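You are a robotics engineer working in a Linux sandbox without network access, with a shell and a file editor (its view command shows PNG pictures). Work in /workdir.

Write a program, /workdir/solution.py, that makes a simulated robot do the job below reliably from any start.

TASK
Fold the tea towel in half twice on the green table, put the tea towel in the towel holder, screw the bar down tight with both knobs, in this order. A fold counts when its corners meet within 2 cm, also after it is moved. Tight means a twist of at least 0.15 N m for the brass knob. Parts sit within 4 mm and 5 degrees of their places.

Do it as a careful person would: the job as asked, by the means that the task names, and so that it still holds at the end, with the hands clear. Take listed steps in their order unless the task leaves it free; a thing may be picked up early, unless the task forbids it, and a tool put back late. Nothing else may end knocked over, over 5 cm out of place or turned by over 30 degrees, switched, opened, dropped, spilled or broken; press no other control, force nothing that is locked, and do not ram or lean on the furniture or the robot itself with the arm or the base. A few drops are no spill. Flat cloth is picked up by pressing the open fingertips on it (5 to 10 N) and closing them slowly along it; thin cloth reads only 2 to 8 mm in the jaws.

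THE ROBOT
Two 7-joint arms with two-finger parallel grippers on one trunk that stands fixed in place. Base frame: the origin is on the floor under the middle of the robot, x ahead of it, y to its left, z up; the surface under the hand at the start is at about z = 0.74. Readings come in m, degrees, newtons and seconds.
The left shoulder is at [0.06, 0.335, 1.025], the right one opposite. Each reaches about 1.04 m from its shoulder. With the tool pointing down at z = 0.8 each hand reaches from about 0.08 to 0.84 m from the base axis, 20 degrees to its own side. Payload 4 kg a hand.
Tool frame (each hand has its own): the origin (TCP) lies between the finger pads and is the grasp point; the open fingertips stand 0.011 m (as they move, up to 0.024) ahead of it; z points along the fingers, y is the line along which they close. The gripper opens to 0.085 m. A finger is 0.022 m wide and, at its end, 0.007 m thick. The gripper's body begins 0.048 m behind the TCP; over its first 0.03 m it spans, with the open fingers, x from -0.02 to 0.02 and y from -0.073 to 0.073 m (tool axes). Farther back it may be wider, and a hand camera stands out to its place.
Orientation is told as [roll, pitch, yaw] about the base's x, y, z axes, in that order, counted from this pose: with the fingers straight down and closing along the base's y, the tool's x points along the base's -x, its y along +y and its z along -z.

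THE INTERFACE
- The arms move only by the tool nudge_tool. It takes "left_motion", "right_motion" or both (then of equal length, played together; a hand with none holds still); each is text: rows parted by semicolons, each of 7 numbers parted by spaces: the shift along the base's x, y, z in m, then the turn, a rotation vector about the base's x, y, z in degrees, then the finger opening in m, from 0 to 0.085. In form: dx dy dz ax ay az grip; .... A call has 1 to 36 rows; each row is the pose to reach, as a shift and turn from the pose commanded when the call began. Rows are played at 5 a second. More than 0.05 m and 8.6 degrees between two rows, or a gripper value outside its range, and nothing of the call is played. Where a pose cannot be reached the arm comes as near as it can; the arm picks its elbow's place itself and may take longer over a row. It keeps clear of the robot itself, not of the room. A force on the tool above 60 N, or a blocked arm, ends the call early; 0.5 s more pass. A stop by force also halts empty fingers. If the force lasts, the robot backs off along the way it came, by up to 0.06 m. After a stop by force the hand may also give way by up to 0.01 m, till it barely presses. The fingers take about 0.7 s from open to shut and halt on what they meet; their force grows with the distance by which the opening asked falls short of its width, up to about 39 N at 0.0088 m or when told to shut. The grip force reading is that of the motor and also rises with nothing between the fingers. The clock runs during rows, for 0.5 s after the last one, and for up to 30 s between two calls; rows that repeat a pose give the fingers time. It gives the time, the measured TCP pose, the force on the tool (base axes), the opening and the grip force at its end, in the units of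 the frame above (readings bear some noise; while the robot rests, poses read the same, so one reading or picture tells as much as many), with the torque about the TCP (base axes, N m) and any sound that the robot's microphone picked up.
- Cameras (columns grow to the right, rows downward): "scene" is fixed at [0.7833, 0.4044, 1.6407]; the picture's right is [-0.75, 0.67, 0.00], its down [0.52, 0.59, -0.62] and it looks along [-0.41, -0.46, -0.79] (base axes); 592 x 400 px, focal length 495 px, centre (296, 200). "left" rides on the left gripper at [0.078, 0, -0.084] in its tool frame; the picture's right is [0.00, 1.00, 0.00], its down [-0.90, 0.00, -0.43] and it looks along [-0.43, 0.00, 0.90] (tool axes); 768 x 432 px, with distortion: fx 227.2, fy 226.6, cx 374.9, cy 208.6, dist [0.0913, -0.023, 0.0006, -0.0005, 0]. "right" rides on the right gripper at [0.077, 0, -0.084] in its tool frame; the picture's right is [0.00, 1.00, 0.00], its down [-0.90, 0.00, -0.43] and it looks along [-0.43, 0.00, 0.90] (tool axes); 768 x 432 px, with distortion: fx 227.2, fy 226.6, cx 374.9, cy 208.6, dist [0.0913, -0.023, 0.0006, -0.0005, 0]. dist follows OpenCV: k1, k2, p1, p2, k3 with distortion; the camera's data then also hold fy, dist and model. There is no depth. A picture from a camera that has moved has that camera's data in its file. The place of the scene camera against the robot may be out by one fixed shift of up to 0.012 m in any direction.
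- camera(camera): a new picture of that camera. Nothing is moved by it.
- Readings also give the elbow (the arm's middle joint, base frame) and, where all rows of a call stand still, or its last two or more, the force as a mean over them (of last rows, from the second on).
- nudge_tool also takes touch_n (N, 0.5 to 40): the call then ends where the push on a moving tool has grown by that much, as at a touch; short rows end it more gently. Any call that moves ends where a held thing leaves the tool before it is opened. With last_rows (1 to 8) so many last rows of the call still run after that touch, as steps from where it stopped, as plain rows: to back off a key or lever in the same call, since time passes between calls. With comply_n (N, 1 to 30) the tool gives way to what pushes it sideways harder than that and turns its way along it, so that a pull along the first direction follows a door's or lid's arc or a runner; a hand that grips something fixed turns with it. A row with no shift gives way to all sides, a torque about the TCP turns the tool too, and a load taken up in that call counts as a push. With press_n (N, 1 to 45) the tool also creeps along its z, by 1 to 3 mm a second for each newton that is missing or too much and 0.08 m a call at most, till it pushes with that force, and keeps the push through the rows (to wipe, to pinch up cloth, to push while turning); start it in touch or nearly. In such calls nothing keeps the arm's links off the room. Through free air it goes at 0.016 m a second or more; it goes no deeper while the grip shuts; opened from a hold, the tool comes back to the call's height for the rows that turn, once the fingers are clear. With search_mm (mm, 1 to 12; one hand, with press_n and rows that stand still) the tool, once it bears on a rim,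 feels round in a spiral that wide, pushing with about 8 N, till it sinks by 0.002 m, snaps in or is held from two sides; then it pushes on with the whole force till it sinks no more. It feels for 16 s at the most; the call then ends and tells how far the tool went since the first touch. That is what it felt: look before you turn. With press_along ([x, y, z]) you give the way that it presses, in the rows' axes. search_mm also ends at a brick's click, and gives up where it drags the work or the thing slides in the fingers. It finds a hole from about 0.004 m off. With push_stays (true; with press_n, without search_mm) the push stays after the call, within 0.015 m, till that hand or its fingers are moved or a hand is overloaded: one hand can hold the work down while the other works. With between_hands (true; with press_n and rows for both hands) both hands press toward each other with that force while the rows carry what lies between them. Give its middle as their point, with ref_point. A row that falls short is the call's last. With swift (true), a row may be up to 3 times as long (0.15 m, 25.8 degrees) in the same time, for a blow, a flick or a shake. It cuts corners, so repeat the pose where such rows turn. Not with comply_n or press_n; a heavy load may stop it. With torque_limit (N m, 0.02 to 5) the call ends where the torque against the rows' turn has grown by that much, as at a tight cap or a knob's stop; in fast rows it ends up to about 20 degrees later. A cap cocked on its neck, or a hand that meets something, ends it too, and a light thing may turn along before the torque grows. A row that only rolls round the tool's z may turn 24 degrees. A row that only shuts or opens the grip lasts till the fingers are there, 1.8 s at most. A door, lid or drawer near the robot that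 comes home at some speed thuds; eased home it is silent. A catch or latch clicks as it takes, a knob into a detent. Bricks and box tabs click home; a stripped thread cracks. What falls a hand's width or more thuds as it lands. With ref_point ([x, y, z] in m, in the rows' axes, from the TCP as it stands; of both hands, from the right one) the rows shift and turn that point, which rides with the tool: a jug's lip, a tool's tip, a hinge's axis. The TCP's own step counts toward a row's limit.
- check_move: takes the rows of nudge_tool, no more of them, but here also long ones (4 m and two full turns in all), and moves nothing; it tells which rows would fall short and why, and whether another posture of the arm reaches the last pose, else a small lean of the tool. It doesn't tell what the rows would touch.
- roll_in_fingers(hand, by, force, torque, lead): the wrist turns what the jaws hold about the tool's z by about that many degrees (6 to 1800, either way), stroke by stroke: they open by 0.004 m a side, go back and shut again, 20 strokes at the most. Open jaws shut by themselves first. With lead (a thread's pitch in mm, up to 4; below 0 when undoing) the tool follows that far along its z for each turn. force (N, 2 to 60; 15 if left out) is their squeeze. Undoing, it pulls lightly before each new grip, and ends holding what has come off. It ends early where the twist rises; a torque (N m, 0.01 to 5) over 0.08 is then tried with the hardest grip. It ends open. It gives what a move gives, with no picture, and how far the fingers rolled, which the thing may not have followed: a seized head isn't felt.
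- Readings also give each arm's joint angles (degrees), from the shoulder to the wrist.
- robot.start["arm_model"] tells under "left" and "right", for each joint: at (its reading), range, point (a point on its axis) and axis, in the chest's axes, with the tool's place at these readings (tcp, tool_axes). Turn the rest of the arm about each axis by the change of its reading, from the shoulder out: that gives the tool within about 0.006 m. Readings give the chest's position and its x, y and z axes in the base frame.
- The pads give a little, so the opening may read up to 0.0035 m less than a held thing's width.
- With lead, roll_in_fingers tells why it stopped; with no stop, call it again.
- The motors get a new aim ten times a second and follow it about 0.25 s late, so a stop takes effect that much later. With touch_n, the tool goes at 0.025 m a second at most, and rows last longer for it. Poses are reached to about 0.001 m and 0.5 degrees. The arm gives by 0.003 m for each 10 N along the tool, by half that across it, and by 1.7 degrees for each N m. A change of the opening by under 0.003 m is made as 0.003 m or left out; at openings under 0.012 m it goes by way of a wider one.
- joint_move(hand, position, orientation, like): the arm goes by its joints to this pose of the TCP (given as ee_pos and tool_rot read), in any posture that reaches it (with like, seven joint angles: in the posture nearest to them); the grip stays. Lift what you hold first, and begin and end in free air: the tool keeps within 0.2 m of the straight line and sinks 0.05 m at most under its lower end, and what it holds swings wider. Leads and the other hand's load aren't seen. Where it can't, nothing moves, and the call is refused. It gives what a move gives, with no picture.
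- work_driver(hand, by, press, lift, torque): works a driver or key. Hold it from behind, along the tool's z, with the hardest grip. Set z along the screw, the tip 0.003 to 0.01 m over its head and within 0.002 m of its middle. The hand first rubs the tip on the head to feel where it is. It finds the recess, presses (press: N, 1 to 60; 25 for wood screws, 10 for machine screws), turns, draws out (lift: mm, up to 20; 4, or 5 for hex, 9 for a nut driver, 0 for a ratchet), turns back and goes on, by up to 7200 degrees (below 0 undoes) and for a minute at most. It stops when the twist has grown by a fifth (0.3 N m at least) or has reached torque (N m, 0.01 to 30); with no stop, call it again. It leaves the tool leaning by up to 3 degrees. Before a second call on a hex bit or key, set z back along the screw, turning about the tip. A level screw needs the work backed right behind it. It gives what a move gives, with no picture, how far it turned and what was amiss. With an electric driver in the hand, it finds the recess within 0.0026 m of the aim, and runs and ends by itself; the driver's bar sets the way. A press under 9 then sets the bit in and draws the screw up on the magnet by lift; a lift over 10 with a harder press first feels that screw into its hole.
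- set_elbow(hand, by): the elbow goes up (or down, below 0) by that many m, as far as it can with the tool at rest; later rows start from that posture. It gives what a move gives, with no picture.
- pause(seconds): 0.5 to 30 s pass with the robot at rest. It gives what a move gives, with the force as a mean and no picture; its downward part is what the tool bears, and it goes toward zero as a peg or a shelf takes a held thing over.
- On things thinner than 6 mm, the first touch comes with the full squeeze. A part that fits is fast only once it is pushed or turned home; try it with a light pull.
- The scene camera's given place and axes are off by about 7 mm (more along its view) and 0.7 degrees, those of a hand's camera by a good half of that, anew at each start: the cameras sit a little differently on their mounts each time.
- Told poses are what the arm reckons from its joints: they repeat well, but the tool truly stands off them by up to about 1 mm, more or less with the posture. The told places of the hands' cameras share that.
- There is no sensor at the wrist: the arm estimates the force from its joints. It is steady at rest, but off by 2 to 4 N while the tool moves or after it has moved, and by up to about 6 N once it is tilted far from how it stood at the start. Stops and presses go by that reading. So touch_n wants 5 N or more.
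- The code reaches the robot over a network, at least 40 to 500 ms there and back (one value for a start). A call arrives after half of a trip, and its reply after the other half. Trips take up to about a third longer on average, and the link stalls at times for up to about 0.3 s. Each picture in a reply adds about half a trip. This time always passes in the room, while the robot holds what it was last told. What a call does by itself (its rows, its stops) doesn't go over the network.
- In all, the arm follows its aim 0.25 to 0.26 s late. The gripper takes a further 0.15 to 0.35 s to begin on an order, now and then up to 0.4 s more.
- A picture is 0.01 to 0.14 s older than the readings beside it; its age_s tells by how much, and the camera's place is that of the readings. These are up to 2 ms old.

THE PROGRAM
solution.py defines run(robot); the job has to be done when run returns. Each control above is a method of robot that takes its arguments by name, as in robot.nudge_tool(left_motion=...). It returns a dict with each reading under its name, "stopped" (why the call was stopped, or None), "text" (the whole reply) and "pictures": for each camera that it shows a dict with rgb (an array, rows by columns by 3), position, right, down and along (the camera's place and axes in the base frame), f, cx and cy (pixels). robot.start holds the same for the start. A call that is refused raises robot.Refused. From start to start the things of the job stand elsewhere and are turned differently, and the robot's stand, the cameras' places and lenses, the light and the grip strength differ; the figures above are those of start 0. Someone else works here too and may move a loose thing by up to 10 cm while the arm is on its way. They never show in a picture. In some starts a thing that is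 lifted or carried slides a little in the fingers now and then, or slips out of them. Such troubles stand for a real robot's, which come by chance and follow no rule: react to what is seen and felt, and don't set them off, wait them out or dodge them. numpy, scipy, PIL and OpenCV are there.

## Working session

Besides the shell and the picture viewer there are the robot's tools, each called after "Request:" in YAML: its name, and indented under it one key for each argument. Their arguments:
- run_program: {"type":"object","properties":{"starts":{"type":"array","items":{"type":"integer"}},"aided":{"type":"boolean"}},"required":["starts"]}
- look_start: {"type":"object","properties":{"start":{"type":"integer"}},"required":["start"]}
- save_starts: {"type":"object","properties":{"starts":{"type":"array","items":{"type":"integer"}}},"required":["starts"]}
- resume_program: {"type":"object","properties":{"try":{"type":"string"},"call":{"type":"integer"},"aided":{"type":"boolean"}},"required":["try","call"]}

Start 0 reads:
time_s: 0.0
left_ee_pos: [0.4372, 0.1425, 1.0709]
left_tool_rot: [0.1, 0.0, 0.1]
left_ft_force: [0.0, 0.0, 0.0]
left_wrist_torque: [0.0, 0.0, 0.0]
left_finger_gap: 0.0851
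left_gripper_force: 0.1
left_joint angles: [-4.1, 20.6, -44.1, 82.7, 14.3, 82.5, 139.9]
left_elbow: [0.2029, 0.348, 1.42]
right_ee_pos: [0.5515, -0.3809, 1.0056]
right_tool_rot: [0.0, 0.0, 0.1]
right_ft_force: [0.0, 0.0, 0.0]
right_wrist_torque: [0.0, 0.0, 0.0]
right_finger_gap: 0.0851
right_gripper_force: 0.0
right_joint angles: [23.7, 32.7, 51.1, 79.9, -25.3, 79.3, -152.5]
right_elbow: [0.2749, -0.2441, 1.3759]
chest position: [0.0001, -0.0001, 1.0246]
chest axes: [[1.0, 0.0004, 0.0], [-0.0004, 1.0, 0.0], [0.0, 0.0, 1.0]]
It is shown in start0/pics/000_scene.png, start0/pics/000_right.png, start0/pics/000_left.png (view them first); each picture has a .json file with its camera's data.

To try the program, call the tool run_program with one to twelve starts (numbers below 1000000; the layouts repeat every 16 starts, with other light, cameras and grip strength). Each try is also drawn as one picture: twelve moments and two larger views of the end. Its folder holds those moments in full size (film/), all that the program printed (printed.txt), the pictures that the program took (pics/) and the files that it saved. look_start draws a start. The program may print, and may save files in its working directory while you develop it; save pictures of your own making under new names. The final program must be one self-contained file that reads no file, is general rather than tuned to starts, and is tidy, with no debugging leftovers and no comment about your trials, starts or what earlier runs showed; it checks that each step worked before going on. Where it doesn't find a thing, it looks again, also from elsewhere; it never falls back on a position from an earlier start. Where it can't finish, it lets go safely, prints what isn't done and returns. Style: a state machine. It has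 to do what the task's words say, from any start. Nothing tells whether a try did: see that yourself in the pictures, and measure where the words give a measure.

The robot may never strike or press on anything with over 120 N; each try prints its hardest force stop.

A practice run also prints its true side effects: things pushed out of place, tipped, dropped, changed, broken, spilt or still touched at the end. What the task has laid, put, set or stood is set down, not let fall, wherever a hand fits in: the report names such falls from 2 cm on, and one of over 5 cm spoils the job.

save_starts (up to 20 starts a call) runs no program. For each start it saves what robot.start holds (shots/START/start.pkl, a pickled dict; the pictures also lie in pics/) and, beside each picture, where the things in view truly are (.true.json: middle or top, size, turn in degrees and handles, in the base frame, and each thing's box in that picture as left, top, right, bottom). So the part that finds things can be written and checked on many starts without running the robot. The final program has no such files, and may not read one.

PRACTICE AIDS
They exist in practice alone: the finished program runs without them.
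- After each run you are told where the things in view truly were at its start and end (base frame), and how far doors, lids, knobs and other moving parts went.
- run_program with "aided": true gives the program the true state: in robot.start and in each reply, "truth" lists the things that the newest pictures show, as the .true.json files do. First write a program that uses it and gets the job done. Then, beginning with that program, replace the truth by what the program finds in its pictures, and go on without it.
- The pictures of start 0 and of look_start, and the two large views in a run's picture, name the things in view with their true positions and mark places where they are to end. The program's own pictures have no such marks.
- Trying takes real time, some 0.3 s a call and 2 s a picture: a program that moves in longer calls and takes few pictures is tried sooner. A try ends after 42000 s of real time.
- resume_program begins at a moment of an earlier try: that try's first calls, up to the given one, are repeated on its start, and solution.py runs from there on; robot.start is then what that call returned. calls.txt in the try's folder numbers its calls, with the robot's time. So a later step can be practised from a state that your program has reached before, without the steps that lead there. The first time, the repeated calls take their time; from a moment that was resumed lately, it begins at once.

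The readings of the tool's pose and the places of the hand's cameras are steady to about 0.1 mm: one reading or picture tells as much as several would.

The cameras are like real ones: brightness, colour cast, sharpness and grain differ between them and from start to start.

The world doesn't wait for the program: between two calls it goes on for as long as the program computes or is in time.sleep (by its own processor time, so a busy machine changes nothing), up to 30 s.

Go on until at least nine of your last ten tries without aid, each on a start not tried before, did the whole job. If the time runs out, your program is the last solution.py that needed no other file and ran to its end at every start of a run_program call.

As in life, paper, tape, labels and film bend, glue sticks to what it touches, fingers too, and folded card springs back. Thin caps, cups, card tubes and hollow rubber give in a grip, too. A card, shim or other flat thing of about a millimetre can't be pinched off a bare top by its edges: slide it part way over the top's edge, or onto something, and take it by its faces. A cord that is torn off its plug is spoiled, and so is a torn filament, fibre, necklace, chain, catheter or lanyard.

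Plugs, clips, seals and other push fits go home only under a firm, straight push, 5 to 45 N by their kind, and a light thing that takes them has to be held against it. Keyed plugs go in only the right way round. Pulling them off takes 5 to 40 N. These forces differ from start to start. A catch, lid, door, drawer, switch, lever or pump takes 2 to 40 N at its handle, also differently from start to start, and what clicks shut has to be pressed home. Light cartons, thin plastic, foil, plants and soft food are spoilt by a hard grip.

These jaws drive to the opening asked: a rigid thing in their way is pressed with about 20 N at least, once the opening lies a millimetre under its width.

```bash
cd /workdir && ls -laR . | head -50 && cat start0/pics/*.json && nproc && free -g && python3 -c "import cv2, scipy, numpy; print(cv2.__version__, scipy.__version__, numpy.__version__)"
```

```text
.:
total 16
drwxr-xr-x  4 agent agent 4096 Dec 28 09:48 .
drwxr-xr-x 22 root  root  4096 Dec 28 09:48 ..
drwxr-xr-x  2 agent agent 4096 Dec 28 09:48 pics
drwxr-xr-x  3 agent agent 4096 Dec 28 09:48 start0

./pics:
total 8
drwxr-xr-x 2 agent agent 4096 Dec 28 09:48 .
drwxr-xr-x 4 agent agent 4096 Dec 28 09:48 ..

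./start0:
total 12
drwxr-xr-x 3 agent agent 4096 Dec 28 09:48 .
drwxr-xr-x 4 agent agent 4096 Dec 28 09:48 ..
drwxr-xr-x 2 agent agent 4096 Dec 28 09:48 pics

./start0/pics:
total 1356
drwxr-xr-x 2 agent agent   4096 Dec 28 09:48 .
drwxr-xr-x 3 agent agent   4096 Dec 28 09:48 ..
-rw-r--r-- 1 agent agent    273 Jan  1  1970 000_left.json
-rw-r--r-- 1 agent agent 519331 Jan  1  1970 000_left.png
-rw-r--r-- 1 agent agent    271 Jan  1  1970 000_right.json
-rw-r--r-- 1 agent agent 443059 Jan  1  1970 000_right.png
-rw-r--r-- 1 agent agent    197 Jan  1  1970 000_scene.json
-rw-r--r-- 1 agent agent 399815 Jan  1  1970 000_scene.png
{"position": [0.3603, 0.1421, 1.1549], "right": [0.0002, 1.0, 0.0012], "down": [0.9031, -0.0007, 0.4294], "along": [0.4294, 0.0011, -0.9031], "f": 227.2, "cx": 374.9, "cy": 208.6, "fy": 226.6, "dist": [0.0913, -0.023, 0.0006, -0.0005, 0], "model": "radial", "age_s": 0.106}{"position": [0.4739, -0.3813, 1.0906], "right": [0.001, 1.0, 0.0], "down": [0.9027, -0.0009, 0.4304], "along": [0.4304, -0.0004, -0.9027], "f": 227.2, "cx": 374.9, "cy": 208.6, "fy": 226.6, "dist": [0.0913, -0.023, 0.0006, -0.0005, 0], "model": "radial", "age_s": 0.108}{"position": [0.7833, 0.4044, 1.6407], "right": [-0.7455, 0.6665, 0.0], "down": [0.5236, 0.5857, -0.6187], "along": [-0.4124, -0.4613, -0.7856], "f": 495.4, "cx": 296.0, "cy": 200.0, "age_s": 0.11}2
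               total        used        free      shared  buff/cache   available
Mem:               3           0           3           0           0           3
Swap:              0           0           0
4.12.0 1.16.1 2.3.5
```

View /workdir/start0/pics/000_scene.png

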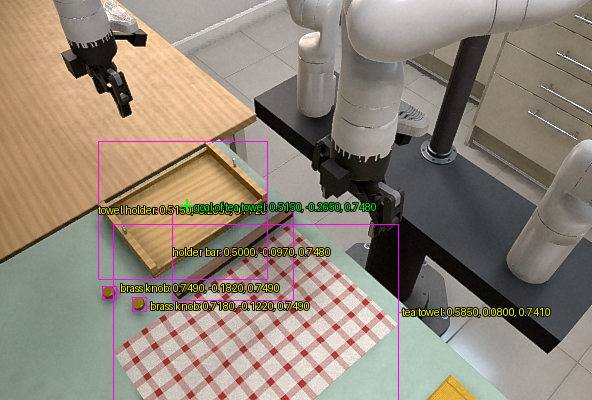

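View /workdir/start0/pics/000_right.png

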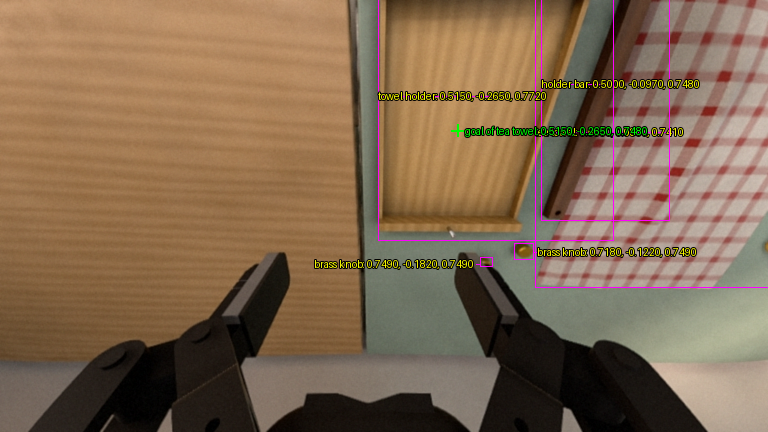

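View /workdir/start0/pics/000_left.png

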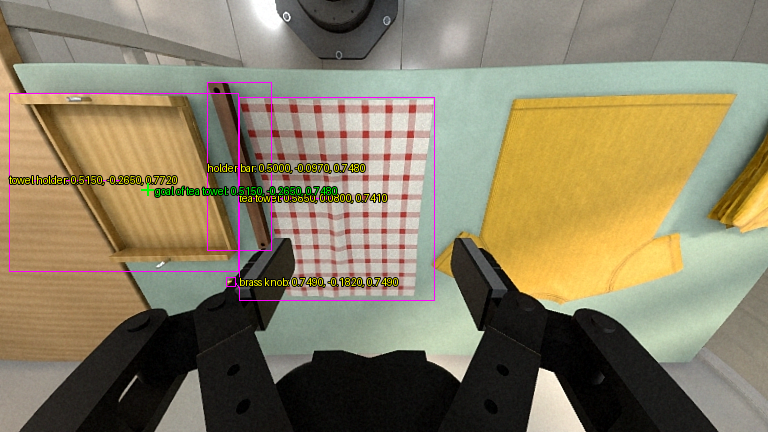

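Request:
save_starts:
  starts: [0,1,2,3,4,5,6,7,8,9,10,11,12,13,14,15]

```text
shots/0: start.pkl, pics/000_scene.true.json, pics/000_right.true.json, pics/000_left.true.json
shots/1: start.pkl, pics/000_scene.true.json, pics/000_right.true.json, pics/000_left.true.json
shots/2: start.pkl, pics/000_scene.true.json, pics/000_right.true.json, pics/000_left.true.json
shots/3: start.pkl, pics/000_scene.true.json, pics/000_right.true.json, pics/000_left.true.json
shots/4: start.pkl, pics/000_scene.true.json, pics/000_right.true.json, pics/000_left.true.json
shots/5: start.pkl, pics/000_scene.true.json, pics/000_right.true.json, pics/000_left.true.json
shots/6: start.pkl, pics/000_scene.true.json, pics/000_right.true.json, pics/000_left.true.json
shots/7: start.pkl, pics/000_scene.true.json, pics/000_right.true.json, pics/000_left.true.json
shots/8: start.pkl, pics/000_scene.true.json, pics/000_right.true.json, pics/000_left.true.json
shots/9: start.pkl, pics/000_scene.true.json, pics/000_right.true.json, pics/000_left.true.json
shots/10: start.pkl, pics/000_scene.true.json, pics/000_right.true.json, pics/000_left.true.json
shots/11: start.pkl, pics/000_scene.true.json, pics/000_right.true.json, pics/000_left.true.json
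shots/12: start.pkl, pics/000_scene.true.json, pics/000_right.true.json, pics/000_left.true.json
shots/13: start.pkl, pics/000_scene.true.json, pics/000_right.true.json, pics/000_left.true.json
shots/14: start.pkl, pics/000_scene.true.json, pics/000_right.true.json, pics/000_left.true.json
shots/15: start.pkl, pics/000_scene.true.json, pics/000_right.true.json, pics/000_left.true.json
```

```bash
cd /workdir && ls -R shots/0; cat shots/0/pics/*.true.json; python3 -c "
import pickle,numpy as np
d=pickle.load(open('shots/0/start.pkl','rb'))
for k,v in d.items():
    if k=='pictures':
        for c,p in v.items(): print(c,{a:(b.shape if hasattr(b,'shape') and b.ndim==3 else b) for a,b in p.items()})
    else: print(k,repr(v))
"
```

```text
shots/0:
pics
start.pkl

shots/0/pics:
000_left.json
000_left.png
000_left.true.json
000_right.json
000_right.png
000_right.true.json
000_scene.json
000_scene.png
000_scene.true.json
{"time_s": 0.0, "things": [{"name": "tea towel", "centre": [0.585, 0.08, 0.741], "corners": [[0.366, 0.238, 0.741], [0.367, -0.077, 0.742], [0.802, -0.074, 0.741], [0.804, 0.237, 0.741]], "top_z": 0.753, "own_corners": [[0.802, -0.074, 0.741], [0.804, 0.237, 0.741], [0.366, 0.238, 0.741], [0.367, -0.077, 0.742]], "lies_open": 0.99, "box": [239, 97, 434, 300]}, {"name": "green table", "top": [0.675, 0.29, 0.74], "size": [1.37, 0.69], "yaw": 90.0}, {"name": "towel holder", "top": [0.515, -0.265, 0.748], "size": [0.27, 0.206], "yaw": -180.0}, {"name": "holder bar", "centre": [0.5, -0.097, 0.748], "size": [0.306, 0.022, 0.016], "yaw": -179.0, "tilt": 0, "foot_top_z": [0.74, 0.756], "box": [207, 82, 271, 250]}, {"name": "brass knob", "centre": [0.718, -0.122, 0.749], "size": [0.024, 0.023, 0.018], "yaw": 95.0, "tilt": 0, "foot_top_z": [0.74, 0.758]}, {"name": "brass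 knob", "centre": [0.749, -0.182, 0.749], "size": [0.024, 0.023, 0.018], "yaw": 97.0, "tilt": 0, "foot_top_z": [0.74, 0.758], "box": [226, 277, 235, 286]}, {"name": "towel holder", "centre": [0.515, -0.265, 0.772], "size": [0.298, 0.218, 0.065], "yaw": -180.0, "tilt": 0, "foot_top_z": [0.74, 0.805], "box": [9, 93, 238, 271]}]}{"time_s": 0.0, "things": [{"name": "tea towel", "centre": [0.585, 0.08, 0.741], "corners": [[0.366, 0.238, 0.741], [0.367, -0.077, 0.742], [0.802, -0.074, 0.741], [0.804, 0.237, 0.741]], "top_z": 0.753, "own_corners": [[0.802, -0.074, 0.741], [0.804, 0.237, 0.741], [0.366, 0.238, 0.741], [0.367, -0.077, 0.742]], "lies_open": 0.99, "box": [535, -21, 809, 287]}, {"name": "green table", "top": [0.675, 0.29, 0.74], "size": [1.37, 0.69], "yaw": 90.0}, {"name": "towel holder", "top": [0.515, -0.265, 0.748], "size": [0.27, 0.206], "yaw": -180.0}, {"name": "holder bar", "centre": [0.5, -0.097, 0.748], "size": [0.306, 0.022, 0.016], "yaw": -179.0, "tilt": 0, "foot_top_z": [0.74, 0.756], "box": [541, -49, 669, 220]}, {"name": "brass knob", "centre": [0.718, -0.122, 0.749], "size": [0.024, 0.023, 0.018], "yaw": 95.0, "tilt": 0, "foot_top_z": [0.74, 0.758], "box": [514, 243, 533, 259]}, {"name": "brass knob", "centre": [0.749, -0.182, 0.749], "size": [0.024, 0.023, 0.018], "yaw": 97.0, "tilt": 0, "foot_top_z": [0.74, 0.758], "box": [480, 257, 492, 266]}, {"name": "towel holder", "centre": [0.515, -0.265, 0.772], "size": [0.298, 0.218, 0.065], "yaw": -180.0, "tilt": 0, "foot_top_z": [0.74, 0.805], "box": [378, -46, 613, 240]}]}{"time_s": 0.0, "things": [{"name": "tea towel", "centre": [0.585, 0.08, 0.741], "corners": [[0.366, 0.238, 0.741], [0.367, -0.077, 0.742], [0.802, -0.074, 0.741], [0.804, 0.237, 0.741]], "top_z": 0.753, "own_corners": [[0.802, -0.074, 0.741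], [0.804, 0.237, 0.741], [0.366, 0.238, 0.741], [0.367, -0.077, 0.742]], "lies_open": 0.99, "box": [113, 224, 398, 400]}, {"name": "green table", "top": [0.675, 0.29, 0.74], "size": [1.37, 0.69], "yaw": 90.0}, {"name": "towel holder", "top": [0.515, -0.265, 0.748], "size": [0.27, 0.206], "yaw": -180.0}, {"name": "holder bar", "centre": [0.5, -0.097, 0.748], "size": [0.306, 0.022, 0.016], "yaw": -179.0, "tilt": 0, "foot_top_z": [0.74, 0.756], "box": [172, 207, 293, 300]}, {"name": "brass knob", "centre": [0.718, -0.122, 0.749], "size": [0.024, 0.023, 0.018], "yaw": 95.0, "tilt": 0, "foot_top_z": [0.74, 0.758], "box": [132, 297, 146, 311]}, {"name": "brass knob", "centre": [0.749, -0.182, 0.749], "size": [0.024, 0.023, 0.018], "yaw": 97.0, "tilt": 0, "foot_top_z": [0.74, 0.758], "box": [102, 286, 116, 299]}, {"name": "towel holder", "centre": [0.515, -0.265, 0.772], "size": [0.298, 0.218, 0.065], "yaw": -180.0, "tilt": 0, "foot_top_z": [0.74, 0.805], "box": [98, 141, 267, 279]}]}stopped None
text 'time_s: 0.0\nleft_ee_pos: [0.4372, 0.1425, 1.0709]\nleft_tool_rot: [0.1, 0.0, 0.1]\nleft_ft_force: [0.0, 0.0, 0.0]\nleft_wrist_torque: [0.0, 0.0, 0.0]\nleft_finger_gap: 0.0851\nleft_gripper_force: 0.1\nleft_joint angles: [-4.1, 20.6, -44.1, 82.7, 14.3, 82.5, 139.9]\nleft_elbow: [0.2029, 0.348, 1.42]\nright_ee_pos: [0.5515, -0.3809, 1.0056]\nright_tool_rot: [0.0, 0.0, 0.1]\nright_ft_force: [0.0, 0.0, 0.0]\nright_wrist_torque: [0.0, 0.0, 0.0]\nright_finger_gap: 0.0851\nright_gripper_force: 0.0\nright_joint angles: [23.7, 32.7, 51.1, 79.9, -25.3, 79.3, -152.5]\nright_elbow: [0.2749, -0.2441, 1.3759]\nchest position: [0.0001, -0.0001, 1.0246]\nchest axes: [[1.0, 0.0004, 0.0], [-0.0004, 1.0, 0.0], [0.0, 0.0, 1.0]]'
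time_s 0.0
left_ee_pos [0.4372, 0.1425, 1.0709]
left_tool_rot [0.1, 0.0, 0.1]
left_ft_force [0.0, 0.0, 0.0]
left_wrist_torque [0.0, 0.0, 0.0]
left_finger_gap 0.0851
left_gripper_force 0.1
left_joint angles [-4.1, 20.6, -44.1, 82.7, 14.3, 82.5, 139.9]
left_elbow [0.2029, 0.348, 1.42]
right_ee_pos [0.5515, -0.3809, 1.0056]
right_tool_rot [0.0, 0.0, 0.1]
right_ft_force [0.0, 0.0, 0.0]
right_wrist_torque [0.0, 0.0, 0.0]
right_finger_gap 0.0851
right_gripper_force 0.0
right_joint angles [23.7, 32.7, 51.1, 79.9, -25.3, 79.3, -152.5]
right_elbow [0.2749, -0.2441, 1.3759]
chest position [0.0001, -0.0001, 1.0246]
chest axes [[1.0, 0.0004, 0.0], [-0.0004, 1.0, 0.0], [0.0, 0.0, 1.0]]
scene {'position': array([0.7833, 0.4044, 1.6407]), 'right': array([-0.7455,  0.6665,  0.    ]), 'down': array([ 0.5236,  0.5857, -0.6187]), 'along': array([-0.4124, -0.4613, -0.7856]), 'f': 495.4, 'cx': 296.0, 'cy': 200.0, 'age_s': 0.11, 'rgb': (400, 592, 3)}
right {'position': array([ 0.4739, -0.3813,  1.0906]), 'right': array([0.001, 1.   , 0.   ]), 'down': array([ 9.027e-01, -9.000e-04,  4.304e-01]), 'along': array([ 4.304e-01, -4.000e-04, -9.027e-01]), 'f': 227.2, 'cx': 374.9, 'cy': 208.6, 'fy': 226.6, 'dist': array([ 0.0913, -0.023 ,  0.0006, -0.0005,  0.    ]), 'model': 'radial', 'age_s': 0.108, 'rgb': (432, 768, 3)}
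left {'position': array([0.3603, 0.1421, 1.1549]), 'right': array([2.0e-04, 1.0e+00, 1.2e-03]), 'down': array([ 9.031e-01, -7.000e-04,  4.294e-01]), 'along': array([ 0.4294,  0.0011, -0.9031]), 'f': 227.2, 'cx': 374.9, 'cy': 208.6, 'fy': 226.6, 'dist': array([ 0.0913, -0.023 ,  0.0006, -0.0005,  0.    ]), 'model': 'radial', 'age_s': 0.106, 'rgb': (432, 768, 3)}
arm_model {'left': {'at': [-4.12, 20.61, -44.12, 82.72, 14.34, 82.5, 139.9], 'range': [[-175.0, 175.0], [-126.0, 126.0], [-175.0, 175.0], [2.0, 145.0], [-175.0, 175.0], [-117.0, 117.0], [-175.0, 175.0]], 'point': [[0.06, 0.33, -0.1284], [0.0596, 0.3354, 0.0], [0.133, 0.347, 0.1969], [0.203, 0.3475, 0.3954], [0.3574, 0.2097, 0.3695], [0.4377, 0.142, 0.3555], [0.4374, 0.1421, 0.188]], 'axis': [[0.0, 0.0, -1.0], [-0.0719, 0.9974, 0.0], [0.351, 0.0253, 0.936], [0.5984, 0.7628, -0.245], [0.7589, -0.6377, -0.132], [0.6434, 0.7655, 0.0005], [-0.0008, 0.0013, -1.0]], 'slides': [False, False, False, False, False, False, False], 'tcp': [0.4373, 0.1423, 0.046], 'tool_axes': [[-1.0, -0.0009, 0.0008], [-0.0009, 1.0, 0.0013], [-0.0008, 0.0013, -1.0]]}, 'right': {'at': [23.71, 32.69, 51.07, 79.87, -25.32, 79.27, -152.48], 'range': [[-175.0, 175.0], [-126.0, 126.0], [-175.0, 175.0], [2.0, 145.0], [-175.0, 175.0], [-117.0, 117.0], [-175.0, 175.0]], 'point': [[0.06, -0.33, -0.1284], [0.0622, -0.3349, 0.0], [0.1688, -0.2951, 0.1771], [0.275, -0.244, 0.3514], [0.4589, -0.3332, 0.31], [0.5513, -0.3811, 0.2903], [0.5514, -0.3809, 0.1228]], 'axis': [[0.0, 0.0, 1.0], [-0.4022, 0.9156, 0.0], [-0.4945, -0.2172, -0.8416], [0.3467, 0.8386, -0.4201], [-0.8716, 0.4535, 0.1861], [0.4616, 0.8871, 0.0], [0.0, 0.0, 1.0]], 'slides': [False, False, False, False, False, False, False], 'tcp': [0.5514, -0.3809, -0.0192], 'tool_axes': [[-1.0, -0.0005, 0.0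], [-0.0005, 1.0, 0.0], [0.0, 0.0, -1.0]]}}
```

```bash
cd /workdir && cat > summ.py <<'E'
import json,pickle,sys,numpy as np
from PIL import Image
for s in range(16):
    d=pickle.load(open(f'shots/{s}/start.pkl','rb'))
    th={}
    allt=[]
    for c in ['scene','left','right']:
        for t in json.load(open(f'shots/{s}/pics/000_{c}.true.json'))['things']:
            t=dict(t); t.pop('box',None)
            if t not in allt: allt.append(t)
    print('---',s,'L',d['left_ee_pos'],d['left_tool_rot'],'R',d['right_ee_pos'],d['right_tool_rot'],'chest',d['chest position'],'scene',d['pictures']['scene']['position'])
    for t in allt:
        t.pop('own_corners',None);t.pop('tilt',None)
        print('   ',*[v if k=='name' else f'{k}={v}' for k,v in t.items()])
E
python3 summ.py
python3 - <<'E'
import pickle,numpy as np
from PIL import Image
for c,nm in [('scene','scene'),('left','left'),('right','right')]:
    ims=[pickle.load(open(f'/workdir/shots/{s}/start.pkl','rb'))['pictures'][c]['rgb'] for s in range(16)]
    m=np.vstack([np.hstack(ims[i*4:i*4+4]) for i in range(4)])
    im=Image.fromarray(m); im=im.resize((2000,int(2000*m.shape[0]/m.shape[1])),Image.LANCZOS); im.save(f'/tmp/m_{nm}.png')
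E
```

```text
--- 0 L [0.4372, 0.1425, 1.0709] [0.1, 0.0, 0.1] R [0.5515, -0.3809, 1.0056] [0.0, 0.0, 0.1] chest [0.0001, -0.0001, 1.0246] scene [0.7833 0.4044 1.6407]
    tea towel centre=[0.585, 0.08, 0.741] corners=[[0.366, 0.238, 0.741], [0.367, -0.077, 0.742], [0.802, -0.074, 0.741], [0.804, 0.237, 0.741]] top_z=0.753 lies_open=0.99
    green table top=[0.675, 0.29, 0.74] size=[1.37, 0.69] yaw=90.0
    towel holder top=[0.515, -0.265, 0.748] size=[0.27, 0.206] yaw=-180.0
    holder bar centre=[0.5, -0.097, 0.748] size=[0.306, 0.022, 0.016] yaw=-179.0 foot_top_z=[0.74, 0.756]
    brass knob centre=[0.718, -0.122, 0.749] size=[0.024, 0.023, 0.018] yaw=95.0 foot_top_z=[0.74, 0.758]
    brass knob centre=[0.749, -0.182, 0.749] size=[0.024, 0.023, 0.018] yaw=97.0 foot_top_z=[0.74, 0.758]
    towel holder centre=[0.515, -0.265, 0.772] size=[0.298, 0.218, 0.065] yaw=-180.0 foot_top_z=[0.74, 0.805]
--- 1 L [0.5267, 0.1335, 0.9947] [0.0, 0.0, 0.1] R [0.4602, -0.2898, 1.0291] [0.1, 0.1, -0.1] chest [0.0001, -0.0001, 1.0249] scene [ 0.7317 -0.5505  1.6226]
    tea towel centre=[0.585, 0.08, 0.741] corners=[[0.366, 0.238, 0.741], [0.367, -0.077, 0.742], [0.802, -0.074, 0.741], [0.804, 0.237, 0.741]] top_z=0.753 lies_open=0.99
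    green table top=[0.675, 0.29, 0.74] size=[1.37, 0.69] yaw=90.0
    towel holder top=[0.515, -0.265, 0.748] size=[0.27, 0.206] yaw=-180.0
    holder bar centre=[0.517, -0.117, 0.748] size=[0.306, 0.022, 0.016] yaw=177.0 foot_top_z=[0.74, 0.756]
    brass knob centre=[0.743, -0.156, 0.749] size=[0.024, 0.023, 0.018] yaw=117.0 foot_top_z=[0.74, 0.758]
    brass knob centre=[0.714, -0.248, 0.749] size=[0.024, 0.023, 0.018] yaw=73.0 foot_top_z=[0.74, 0.758]
    towel holder centre=[0.515, -0.265, 0.772] size=[0.298, 0.218, 0.065] yaw=-180.0 foot_top_z=[0.74, 0.805]
--- 2 L [0.5184, 0.1629, 1.0357] [0.0, 0.1, 0.1] R [0.4952, -0.3491, 1.0363] [0.0, -0.1, 0.0] chest [0.0, -0.0, 1.0249] scene [0.9143 0.2489 1.648 ]
    tea towel centre=[0.585, 0.08, 0.741] corners=[[0.366, 0.238, 0.741], [0.367, -0.077, 0.742], [0.802, -0.074, 0.741], [0.804, 0.237, 0.741]] top_z=0.753 lies_open=0.99
    green table top=[0.675, 0.29, 0.74] size=[1.37, 0.69] yaw=90.0
    towel holder top=[0.515, -0.265, 0.748] size=[0.27, 0.206] yaw=-180.0
    holder bar centre=[0.543, -0.095, 0.748] size=[0.306, 0.022, 0.016] yaw=-180.0 foot_top_z=[0.74, 0.756]
    brass knob centre=[0.77, -0.172, 0.749] size=[0.024, 0.023, 0.018] yaw=67.0 foot_top_z=[0.74, 0.758]
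    brass knob centre=[0.745, -0.125, 0.749] size=[0.024, 0.023, 0.018] yaw=75.0 foot_top_z=[0.74, 0.758]
    towel holder centre=[0.515, -0.265, 0.772] size=[0.298, 0.218, 0.065] yaw=-180.0 foot_top_z=[0.74, 0.805]
--- 3 L [0.5128, 0.1804, 1.0087] [0.0, 0.0, 0.2] R [0.4684, -0.2751, 1.0398] [0.1, -0.1, 0.1] chest [0.0001, -0.0, 1.0248] scene [0.8552 0.6372 1.3655]
    tea towel centre=[0.585, 0.08, 0.741] corners=[[0.366, 0.238, 0.741], [0.367, -0.077, 0.742], [0.802, -0.074, 0.741], [0.804, 0.237, 0.741]] top_z=0.753 lies_open=0.99
    green table top=[0.675, 0.29, 0.74] size=[1.37, 0.69] yaw=90.0
    towel holder top=[0.515, -0.265, 0.748] size=[0.27, 0.206] yaw=-180.0
    holder bar centre=[0.512, -0.113, 0.748] size=[0.306, 0.022, 0.016] yaw=174.0 foot_top_z=[0.74, 0.756]
    brass knob centre=[0.746, -0.096, 0.749] size=[0.024, 0.023, 0.018] yaw=69.0 foot_top_z=[0.74, 0.758]
    brass knob centre=[0.712, -0.143, 0.749] size=[0.024, 0.023, 0.018] yaw=83.0 foot_top_z=[0.74, 0.758]
    towel holder centre=[0.515, -0.265, 0.772] size=[0.298, 0.218, 0.065] yaw=-180.0 foot_top_z=[0.74, 0.805]
    yellow t-shirt centre=[0.601, 0.53, 0.742] corners=[[0.369, 0.697, 0.742], [0.369, 0.364, 0.742], [0.716, 0.278, 0.743], [0.716, 0.783, 0.743]] top_z=0.748 lies_open=1.0 neck=[0.804, 0.53, 0.742]
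--- 4 L [0.5354, 0.092, 1.008] [0.0, 0.0, 0.0] R [0.4706, -0.272, 1.0669] [0.0, -0.1, 0.0] chest [-0.0001, 0.0, 1.0249] scene [ 0.714  -0.6475  1.5484]
    tea towel centre=[0.585, 0.08, 0.741] corners=[[0.366, 0.238, 0.741], [0.367, -0.077, 0.742], [0.802, -0.074, 0.741], [0.804, 0.237, 0.741]] top_z=0.753 lies_open=0.99
    green table top=[0.675, 0.29, 0.74] size=[1.37, 0.69] yaw=90.0
    towel holder top=[0.515, -0.265, 0.748] size=[0.27, 0.206] yaw=-180.0
    holder bar centre=[0.514, -0.119, 0.748] size=[0.306, 0.022, 0.016] yaw=-178.0 foot_top_z=[0.74, 0.756]
    brass knob centre=[0.726, -0.111, 0.749] size=[0.024, 0.023, 0.018] yaw=80.0 foot_top_z=[0.74, 0.758]
    brass knob centre=[0.754, -0.249, 0.749] size=[0.024, 0.023, 0.018] yaw=66.0 foot_top_z=[0.74, 0.758]
    towel holder centre=[0.515, -0.265, 0.772] size=[0.298, 0.218, 0.065] yaw=-180.0 foot_top_z=[0.74, 0.805]
--- 5 L [0.4545, 0.0672, 1.0749] [0.1, 0.0, 0.0] R [0.4582, -0.2928, 1.0723] [-0.3, -0.2, 0.4] chest [0.0, -0.0, 1.0247] scene [0.5506 0.9385 1.703 ]
    tea towel centre=[0.585, 0.08, 0.741] corners=[[0.366, 0.238, 0.741], [0.367, -0.077, 0.742], [0.802, -0.074, 0.741], [0.804, 0.237, 0.741]] top_z=0.753 lies_open=0.99
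    green table top=[0.675, 0.29, 0.74] size=[1.37, 0.69] yaw=90.0
    towel holder top=[0.515, -0.265, 0.748] size=[0.27, 0.206] yaw=-180.0
    holder bar centre=[0.515, -0.109, 0.748] size=[0.306, 0.022, 0.016] yaw=-176.0 foot_top_z=[0.74, 0.756]
    brass knob centre=[0.759, -0.148, 0.749] size=[0.024, 0.023, 0.018] yaw=118.0 foot_top_z=[0.74, 0.758]
    brass knob centre=[0.72, -0.228, 0.749] size=[0.024, 0.023, 0.018] yaw=94.0 foot_top_z=[0.74, 0.758]
    towel holder centre=[0.515, -0.265, 0.772] size=[0.298, 0.218, 0.065] yaw=-180.0 foot_top_z=[0.74, 0.805]
--- 6 L [0.5368, 0.0847, 0.9867] [0.1, 0.0, 0.0] R [0.4765, -0.2616, 1.0011] [0.0, 0.0, 0.0] chest [-0.0, -0.0001, 1.0248] scene [ 0.7754 -0.5606  1.5966]
    tea towel centre=[0.585, 0.08, 0.741] corners=[[0.366, 0.237, 0.741], [0.367, -0.077, 0.742], [0.802, -0.075, 0.741], [0.804, 0.236, 0.741]] top_z=0.753 lies_open=0.99
    green table top=[0.675, 0.29, 0.74] size=[1.37, 0.69] yaw=90.0
    towel holder top=[0.515, -0.265, 0.748] size=[0.27, 0.206] yaw=-180.0
    holder bar centre=[0.595, -0.1, 0.748] size=[0.306, 0.022, 0.016] yaw=180.0 foot_top_z=[0.74, 0.756]
    brass knob centre=[0.758, -0.15, 0.749] size=[0.024, 0.023, 0.018] yaw=63.0 foot_top_z=[0.74, 0.758]
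    brass knob centre=[0.765, -0.226, 0.749] size=[0.024, 0.023, 0.018] yaw=62.0 foot_top_z=[0.74, 0.758]
    towel holder centre=[0.515, -0.265, 0.772] size=[0.298, 0.218, 0.065] yaw=-180.0 foot_top_z=[0.74, 0.805]
--- 7 L [0.4517, 0.0847, 1.043] [0.0, 0.0, 0.0] R [0.4843, -0.2461, 1.0092] [0.0, 0.0, 0.0] chest [-0.0, 0.0, 1.0249] scene [ 0.8406 -0.6754  1.4501]
    tea towel centre=[0.585, 0.08, 0.741] corners=[[0.366, 0.238, 0.741], [0.367, -0.077, 0.742], [0.802, -0.074, 0.741], [0.804, 0.237, 0.741]] top_z=0.753 lies_open=0.99
    green table top=[0.675, 0.29, 0.74] size=[1.37, 0.69] yaw=90.0
    towel holder top=[0.515, -0.265, 0.748] size=[0.27, 0.206] yaw=-180.0
    holder bar centre=[0.5, -0.105, 0.748] size=[0.306, 0.022, 0.016] yaw=-176.0 foot_top_z=[0.74, 0.756]
    brass knob centre=[0.695, -0.098, 0.749] size=[0.024, 0.023, 0.018] yaw=69.0 foot_top_z=[0.74, 0.758]
    brass knob centre=[0.712, -0.163, 0.749] size=[0.024, 0.023, 0.018] yaw=119.0 foot_top_z=[0.74, 0.758]
    towel holder centre=[0.515, -0.265, 0.772] size=[0.298, 0.218, 0.065] yaw=-180.0 foot_top_z=[0.74, 0.805]
--- 8 L [0.4483, 0.1018, 1.0784] [0.0, 0.0, 0.0] R [0.4508, -0.3034, 1.0605] [-0.1, 0.0, 0.0] chest [0.0, 0.0001, 1.0249] scene [0.679  0.5678 1.5574]
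    tea towel centre=[0.585, 0.08, 0.741] corners=[[0.366, 0.238, 0.741], [0.367, -0.077, 0.742], [0.802, -0.074, 0.741], [0.804, 0.237, 0.741]] top_z=0.753 lies_open=0.99
    green table top=[0.675, 0.29, 0.74] size=[1.37, 0.69] yaw=90.0
    towel holder top=[0.515, -0.265, 0.748] size=[0.27, 0.206] yaw=-180.0
    holder bar centre=[0.523, -0.123, 0.748] size=[0.306, 0.022, 0.016] yaw=-177.0 foot_top_z=[0.74, 0.756]
    brass knob centre=[0.709, -0.113, 0.749] size=[0.024, 0.023, 0.018] yaw=72.0 foot_top_z=[0.74, 0.758]
    brass knob centre=[0.7, -0.247, 0.749] size=[0.024, 0.023, 0.018] yaw=90.0 foot_top_z=[0.74, 0.758]
    towel holder centre=[0.515, -0.265, 0.772] size=[0.298, 0.218, 0.065] yaw=-180.0 foot_top_z=[0.74, 0.805]
--- 9 L [0.44, 0.1324, 1.0466] [0.0, 0.0, 0.1] R [0.5025, -0.3471, 1.0121] [0.0, -0.1, 0.1] chest [-0.0001, 0.0, 1.0249] scene [ 0.8585 -0.7247  1.3688]
    tea towel centre=[0.585, 0.08, 0.741] corners=[[0.366, 0.238, 0.741], [0.367, -0.077, 0.742], [0.802, -0.074, 0.741], [0.804, 0.237, 0.741]] top_z=0.753 lies_open=0.99
    green table top=[0.675, 0.29, 0.74] size=[1.37, 0.69] yaw=90.0
    towel holder top=[0.515, -0.265, 0.748] size=[0.27, 0.206] yaw=-180.0
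    holder bar centre=[0.51, -0.115, 0.748] size=[0.306, 0.022, 0.016] yaw=176.0 foot_top_z=[0.74, 0.756]
    brass knob centre=[0.697, -0.125, 0.749] size=[0.024, 0.023, 0.018] yaw=91.0 foot_top_z=[0.74, 0.758]
    brass knob centre=[0.704, -0.26, 0.749] size=[0.024, 0.023, 0.018] yaw=120.0 foot_top_z=[0.74, 0.758]
    towel holder centre=[0.515, -0.265, 0.772] size=[0.298, 0.218, 0.065] yaw=-180.0 foot_top_z=[0.74, 0.805]
--- 10 L [0.5344, 0.0993, 1.003] [0.0, 0.0, 0.0] R [0.5569, -0.3325, 1.0069] [0.1, -0.2, 0.0] chest [-0.0, 0.0, 1.0247] scene [ 0.8509 -0.6615  1.4588]
    tea towel centre=[0.585, 0.08, 0.741] corners=[[0.366, 0.238, 0.741], [0.367, -0.077, 0.742], [0.802, -0.074, 0.741], [0.804, 0.237, 0.741]] top_z=0.753 lies_open=0.99
    green table top=[0.675, 0.29, 0.74] size=[1.37, 0.69] yaw=90.0
    towel holder top=[0.515, -0.265, 0.748] size=[0.27, 0.206] yaw=-180.0
    holder bar centre=[0.52, -0.095, 0.748] size=[0.306, 0.022, 0.016] yaw=179.0 foot_top_z=[0.74, 0.756]
    brass knob centre=[0.736, -0.152, 0.749] size=[0.024, 0.023, 0.018] yaw=123.0 foot_top_z=[0.74, 0.758]
    brass knob centre=[0.731, -0.215, 0.749] size=[0.024, 0.023, 0.018] yaw=84.0 foot_top_z=[0.74, 0.758]
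    towel holder centre=[0.515, -0.265, 0.772] size=[0.298, 0.218, 0.065] yaw=-180.0 foot_top_z=[0.74, 0.805]
--- 11 L [0.5162, 0.1693, 1.0172] [0.0, 0.0, 0.0] R [0.5162, -0.319, 0.9982] [0.1, -0.1, 0.0] chest [-0.0001, 0.0, 1.0249] scene [0.9087 0.5154 1.4806]
    tea towel centre=[0.585, 0.08, 0.741] corners=[[0.366, 0.237, 0.741], [0.367, -0.077, 0.742], [0.802, -0.075, 0.741], [0.804, 0.236, 0.741]] top_z=0.753 lies_open=0.99
    green table top=[0.675, 0.29, 0.74] size=[1.37, 0.69] yaw=90.0
    towel holder top=[0.515, -0.265, 0.748] size=[0.27, 0.206] yaw=-180.0
    holder bar centre=[0.497, -0.12, 0.748] size=[0.306, 0.022, 0.016] yaw=176.0 foot_top_z=[0.74, 0.756]
    brass knob centre=[0.702, -0.129, 0.749] size=[0.024, 0.023, 0.018] yaw=77.0 foot_top_z=[0.74, 0.758]
    brass knob centre=[0.727, -0.228, 0.749] size=[0.024, 0.023, 0.018] yaw=67.0 foot_top_z=[0.74, 0.758]
    towel holder centre=[0.515, -0.265, 0.772] size=[0.298, 0.218, 0.065] yaw=-180.0 foot_top_z=[0.74, 0.805]
--- 12 L [0.4449, 0.1135, 1.0445] [0.0, 0.0, 0.1] R [0.5296, -0.3363, 0.9809] [0.0, -0.1, 0.0] chest [-0.0002, -0.0001, 1.0247] scene [0.8694 0.3731 1.6171]
    tea towel centre=[0.585, 0.08, 0.741] corners=[[0.366, 0.238, 0.741], [0.367, -0.077, 0.742], [0.802, -0.074, 0.741], [0.804, 0.237, 0.741]] top_z=0.753 lies_open=0.99
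    green table top=[0.675, 0.29, 0.74] size=[1.37, 0.69] yaw=90.0
    towel holder top=[0.515, -0.265, 0.748] size=[0.27, 0.206] yaw=-180.0
    holder bar centre=[0.508, -0.101, 0.748] size=[0.306, 0.022, 0.016] yaw=177.0 foot_top_z=[0.74, 0.756]
    brass knob centre=[0.73, -0.153, 0.749] size=[0.024, 0.023, 0.018] yaw=124.0 foot_top_z=[0.74, 0.758]
    brass knob centre=[0.77, -0.226, 0.749] size=[0.024, 0.023, 0.018] yaw=124.0 foot_top_z=[0.74, 0.758]
    towel holder centre=[0.515, -0.265, 0.772] size=[0.298, 0.218, 0.065] yaw=-180.0 foot_top_z=[0.74, 0.805]
--- 13 L [0.4484, 0.1034, 1.0747] [0.0, -0.1, 0.0] R [0.4614, -0.2875, 1.0542] [0.0, -0.1, 0.0] chest [-0.0, 0.0002, 1.0247] scene [ 0.8878 -0.6331  1.4624]
    tea towel centre=[0.585, 0.08, 0.741] corners=[[0.366, 0.238, 0.741], [0.367, -0.077, 0.742], [0.802, -0.074, 0.741], [0.804, 0.237, 0.741]] top_z=0.753 lies_open=0.99
    green table top=[0.675, 0.29, 0.74] size=[1.37, 0.69] yaw=90.0
    towel holder top=[0.515, -0.265, 0.748] size=[0.27, 0.206] yaw=-180.0
    holder bar centre=[0.52, -0.109, 0.748] size=[0.306, 0.022, 0.016] yaw=175.0 foot_top_z=[0.74, 0.756]
    brass knob centre=[0.758, -0.139, 0.749] size=[0.024, 0.023, 0.018] yaw=71.0 foot_top_z=[0.74, 0.758]
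    brass knob centre=[0.704, -0.208, 0.749] size=[0.024, 0.023, 0.018] yaw=121.0 foot_top_z=[0.74, 0.758]
    towel holder centre=[0.515, -0.265, 0.772] size=[0.298, 0.218, 0.065] yaw=-180.0 foot_top_z=[0.74, 0.805]
--- 14 L [0.4525, 0.0786, 1.0308] [0.1, 0.0, -0.1] R [0.5111, -0.273, 1.0194] [0.0, -0.1, 0.0] chest [-0.0, -0.0002, 1.0248] scene [0.9043 0.4176 1.5636]
    tea towel centre=[0.585, 0.08, 0.741] corners=[[0.366, 0.237, 0.741], [0.367, -0.077, 0.742], [0.802, -0.075, 0.741], [0.804, 0.236, 0.741]] top_z=0.753 lies_open=0.99
    green table top=[0.675, 0.29, 0.74] size=[1.37, 0.69] yaw=90.0
    towel holder top=[0.515, -0.265, 0.748] size=[0.27, 0.206] yaw=-180.0
    holder bar centre=[0.544, -0.1, 0.748] size=[0.306, 0.022, 0.016] yaw=-178.0 foot_top_z=[0.74, 0.756]
    brass knob centre=[0.76, -0.169, 0.749] size=[0.024, 0.023, 0.018] yaw=74.0 foot_top_z=[0.74, 0.758]
    brass knob centre=[0.716, -0.17, 0.749] size=[0.024, 0.023, 0.018] yaw=83.0 foot_top_z=[0.74, 0.758]
    towel holder centre=[0.515, -0.265, 0.772] size=[0.298, 0.218, 0.065] yaw=-180.0 foot_top_z=[0.74, 0.805]
--- 15 L [0.4545, 0.0682, 1.0746] [0.0, 0.0, 0.0] R [0.4667, -0.2793, 1.0155] [0.0, -0.1, 0.0] chest [-0.0001, 0.0001, 1.0249] scene [0.5882 1.0531 1.5236]
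    tea towel centre=[0.585, 0.08, 0.741] corners=[[0.366, 0.238, 0.741], [0.367, -0.077, 0.742], [0.802, -0.074, 0.741], [0.804, 0.237, 0.741]] top_z=0.753 lies_open=0.99
    green table top=[0.675, 0.29, 0.74] size=[1.37, 0.69] yaw=90.0
    towel holder top=[0.515, -0.265, 0.748] size=[0.27, 0.206] yaw=-180.0
    holder bar centre=[0.524, -0.109, 0.748] size=[0.306, 0.022, 0.016] yaw=174.0 foot_top_z=[0.74, 0.756]
    brass knob centre=[0.712, -0.113, 0.749] size=[0.024, 0.023, 0.018] yaw=101.0 foot_top_z=[0.74, 0.758]
    brass knob centre=[0.736, -0.234, 0.749] size=[0.024, 0.023, 0.018] yaw=87.0 foot_top_z=[0.74, 0.758]
    towel holder centre=[0.515, -0.265, 0.772] size=[0.298, 0.218, 0.065] yaw=-180.0 foot_top_z=[0.74, 0.805]
```

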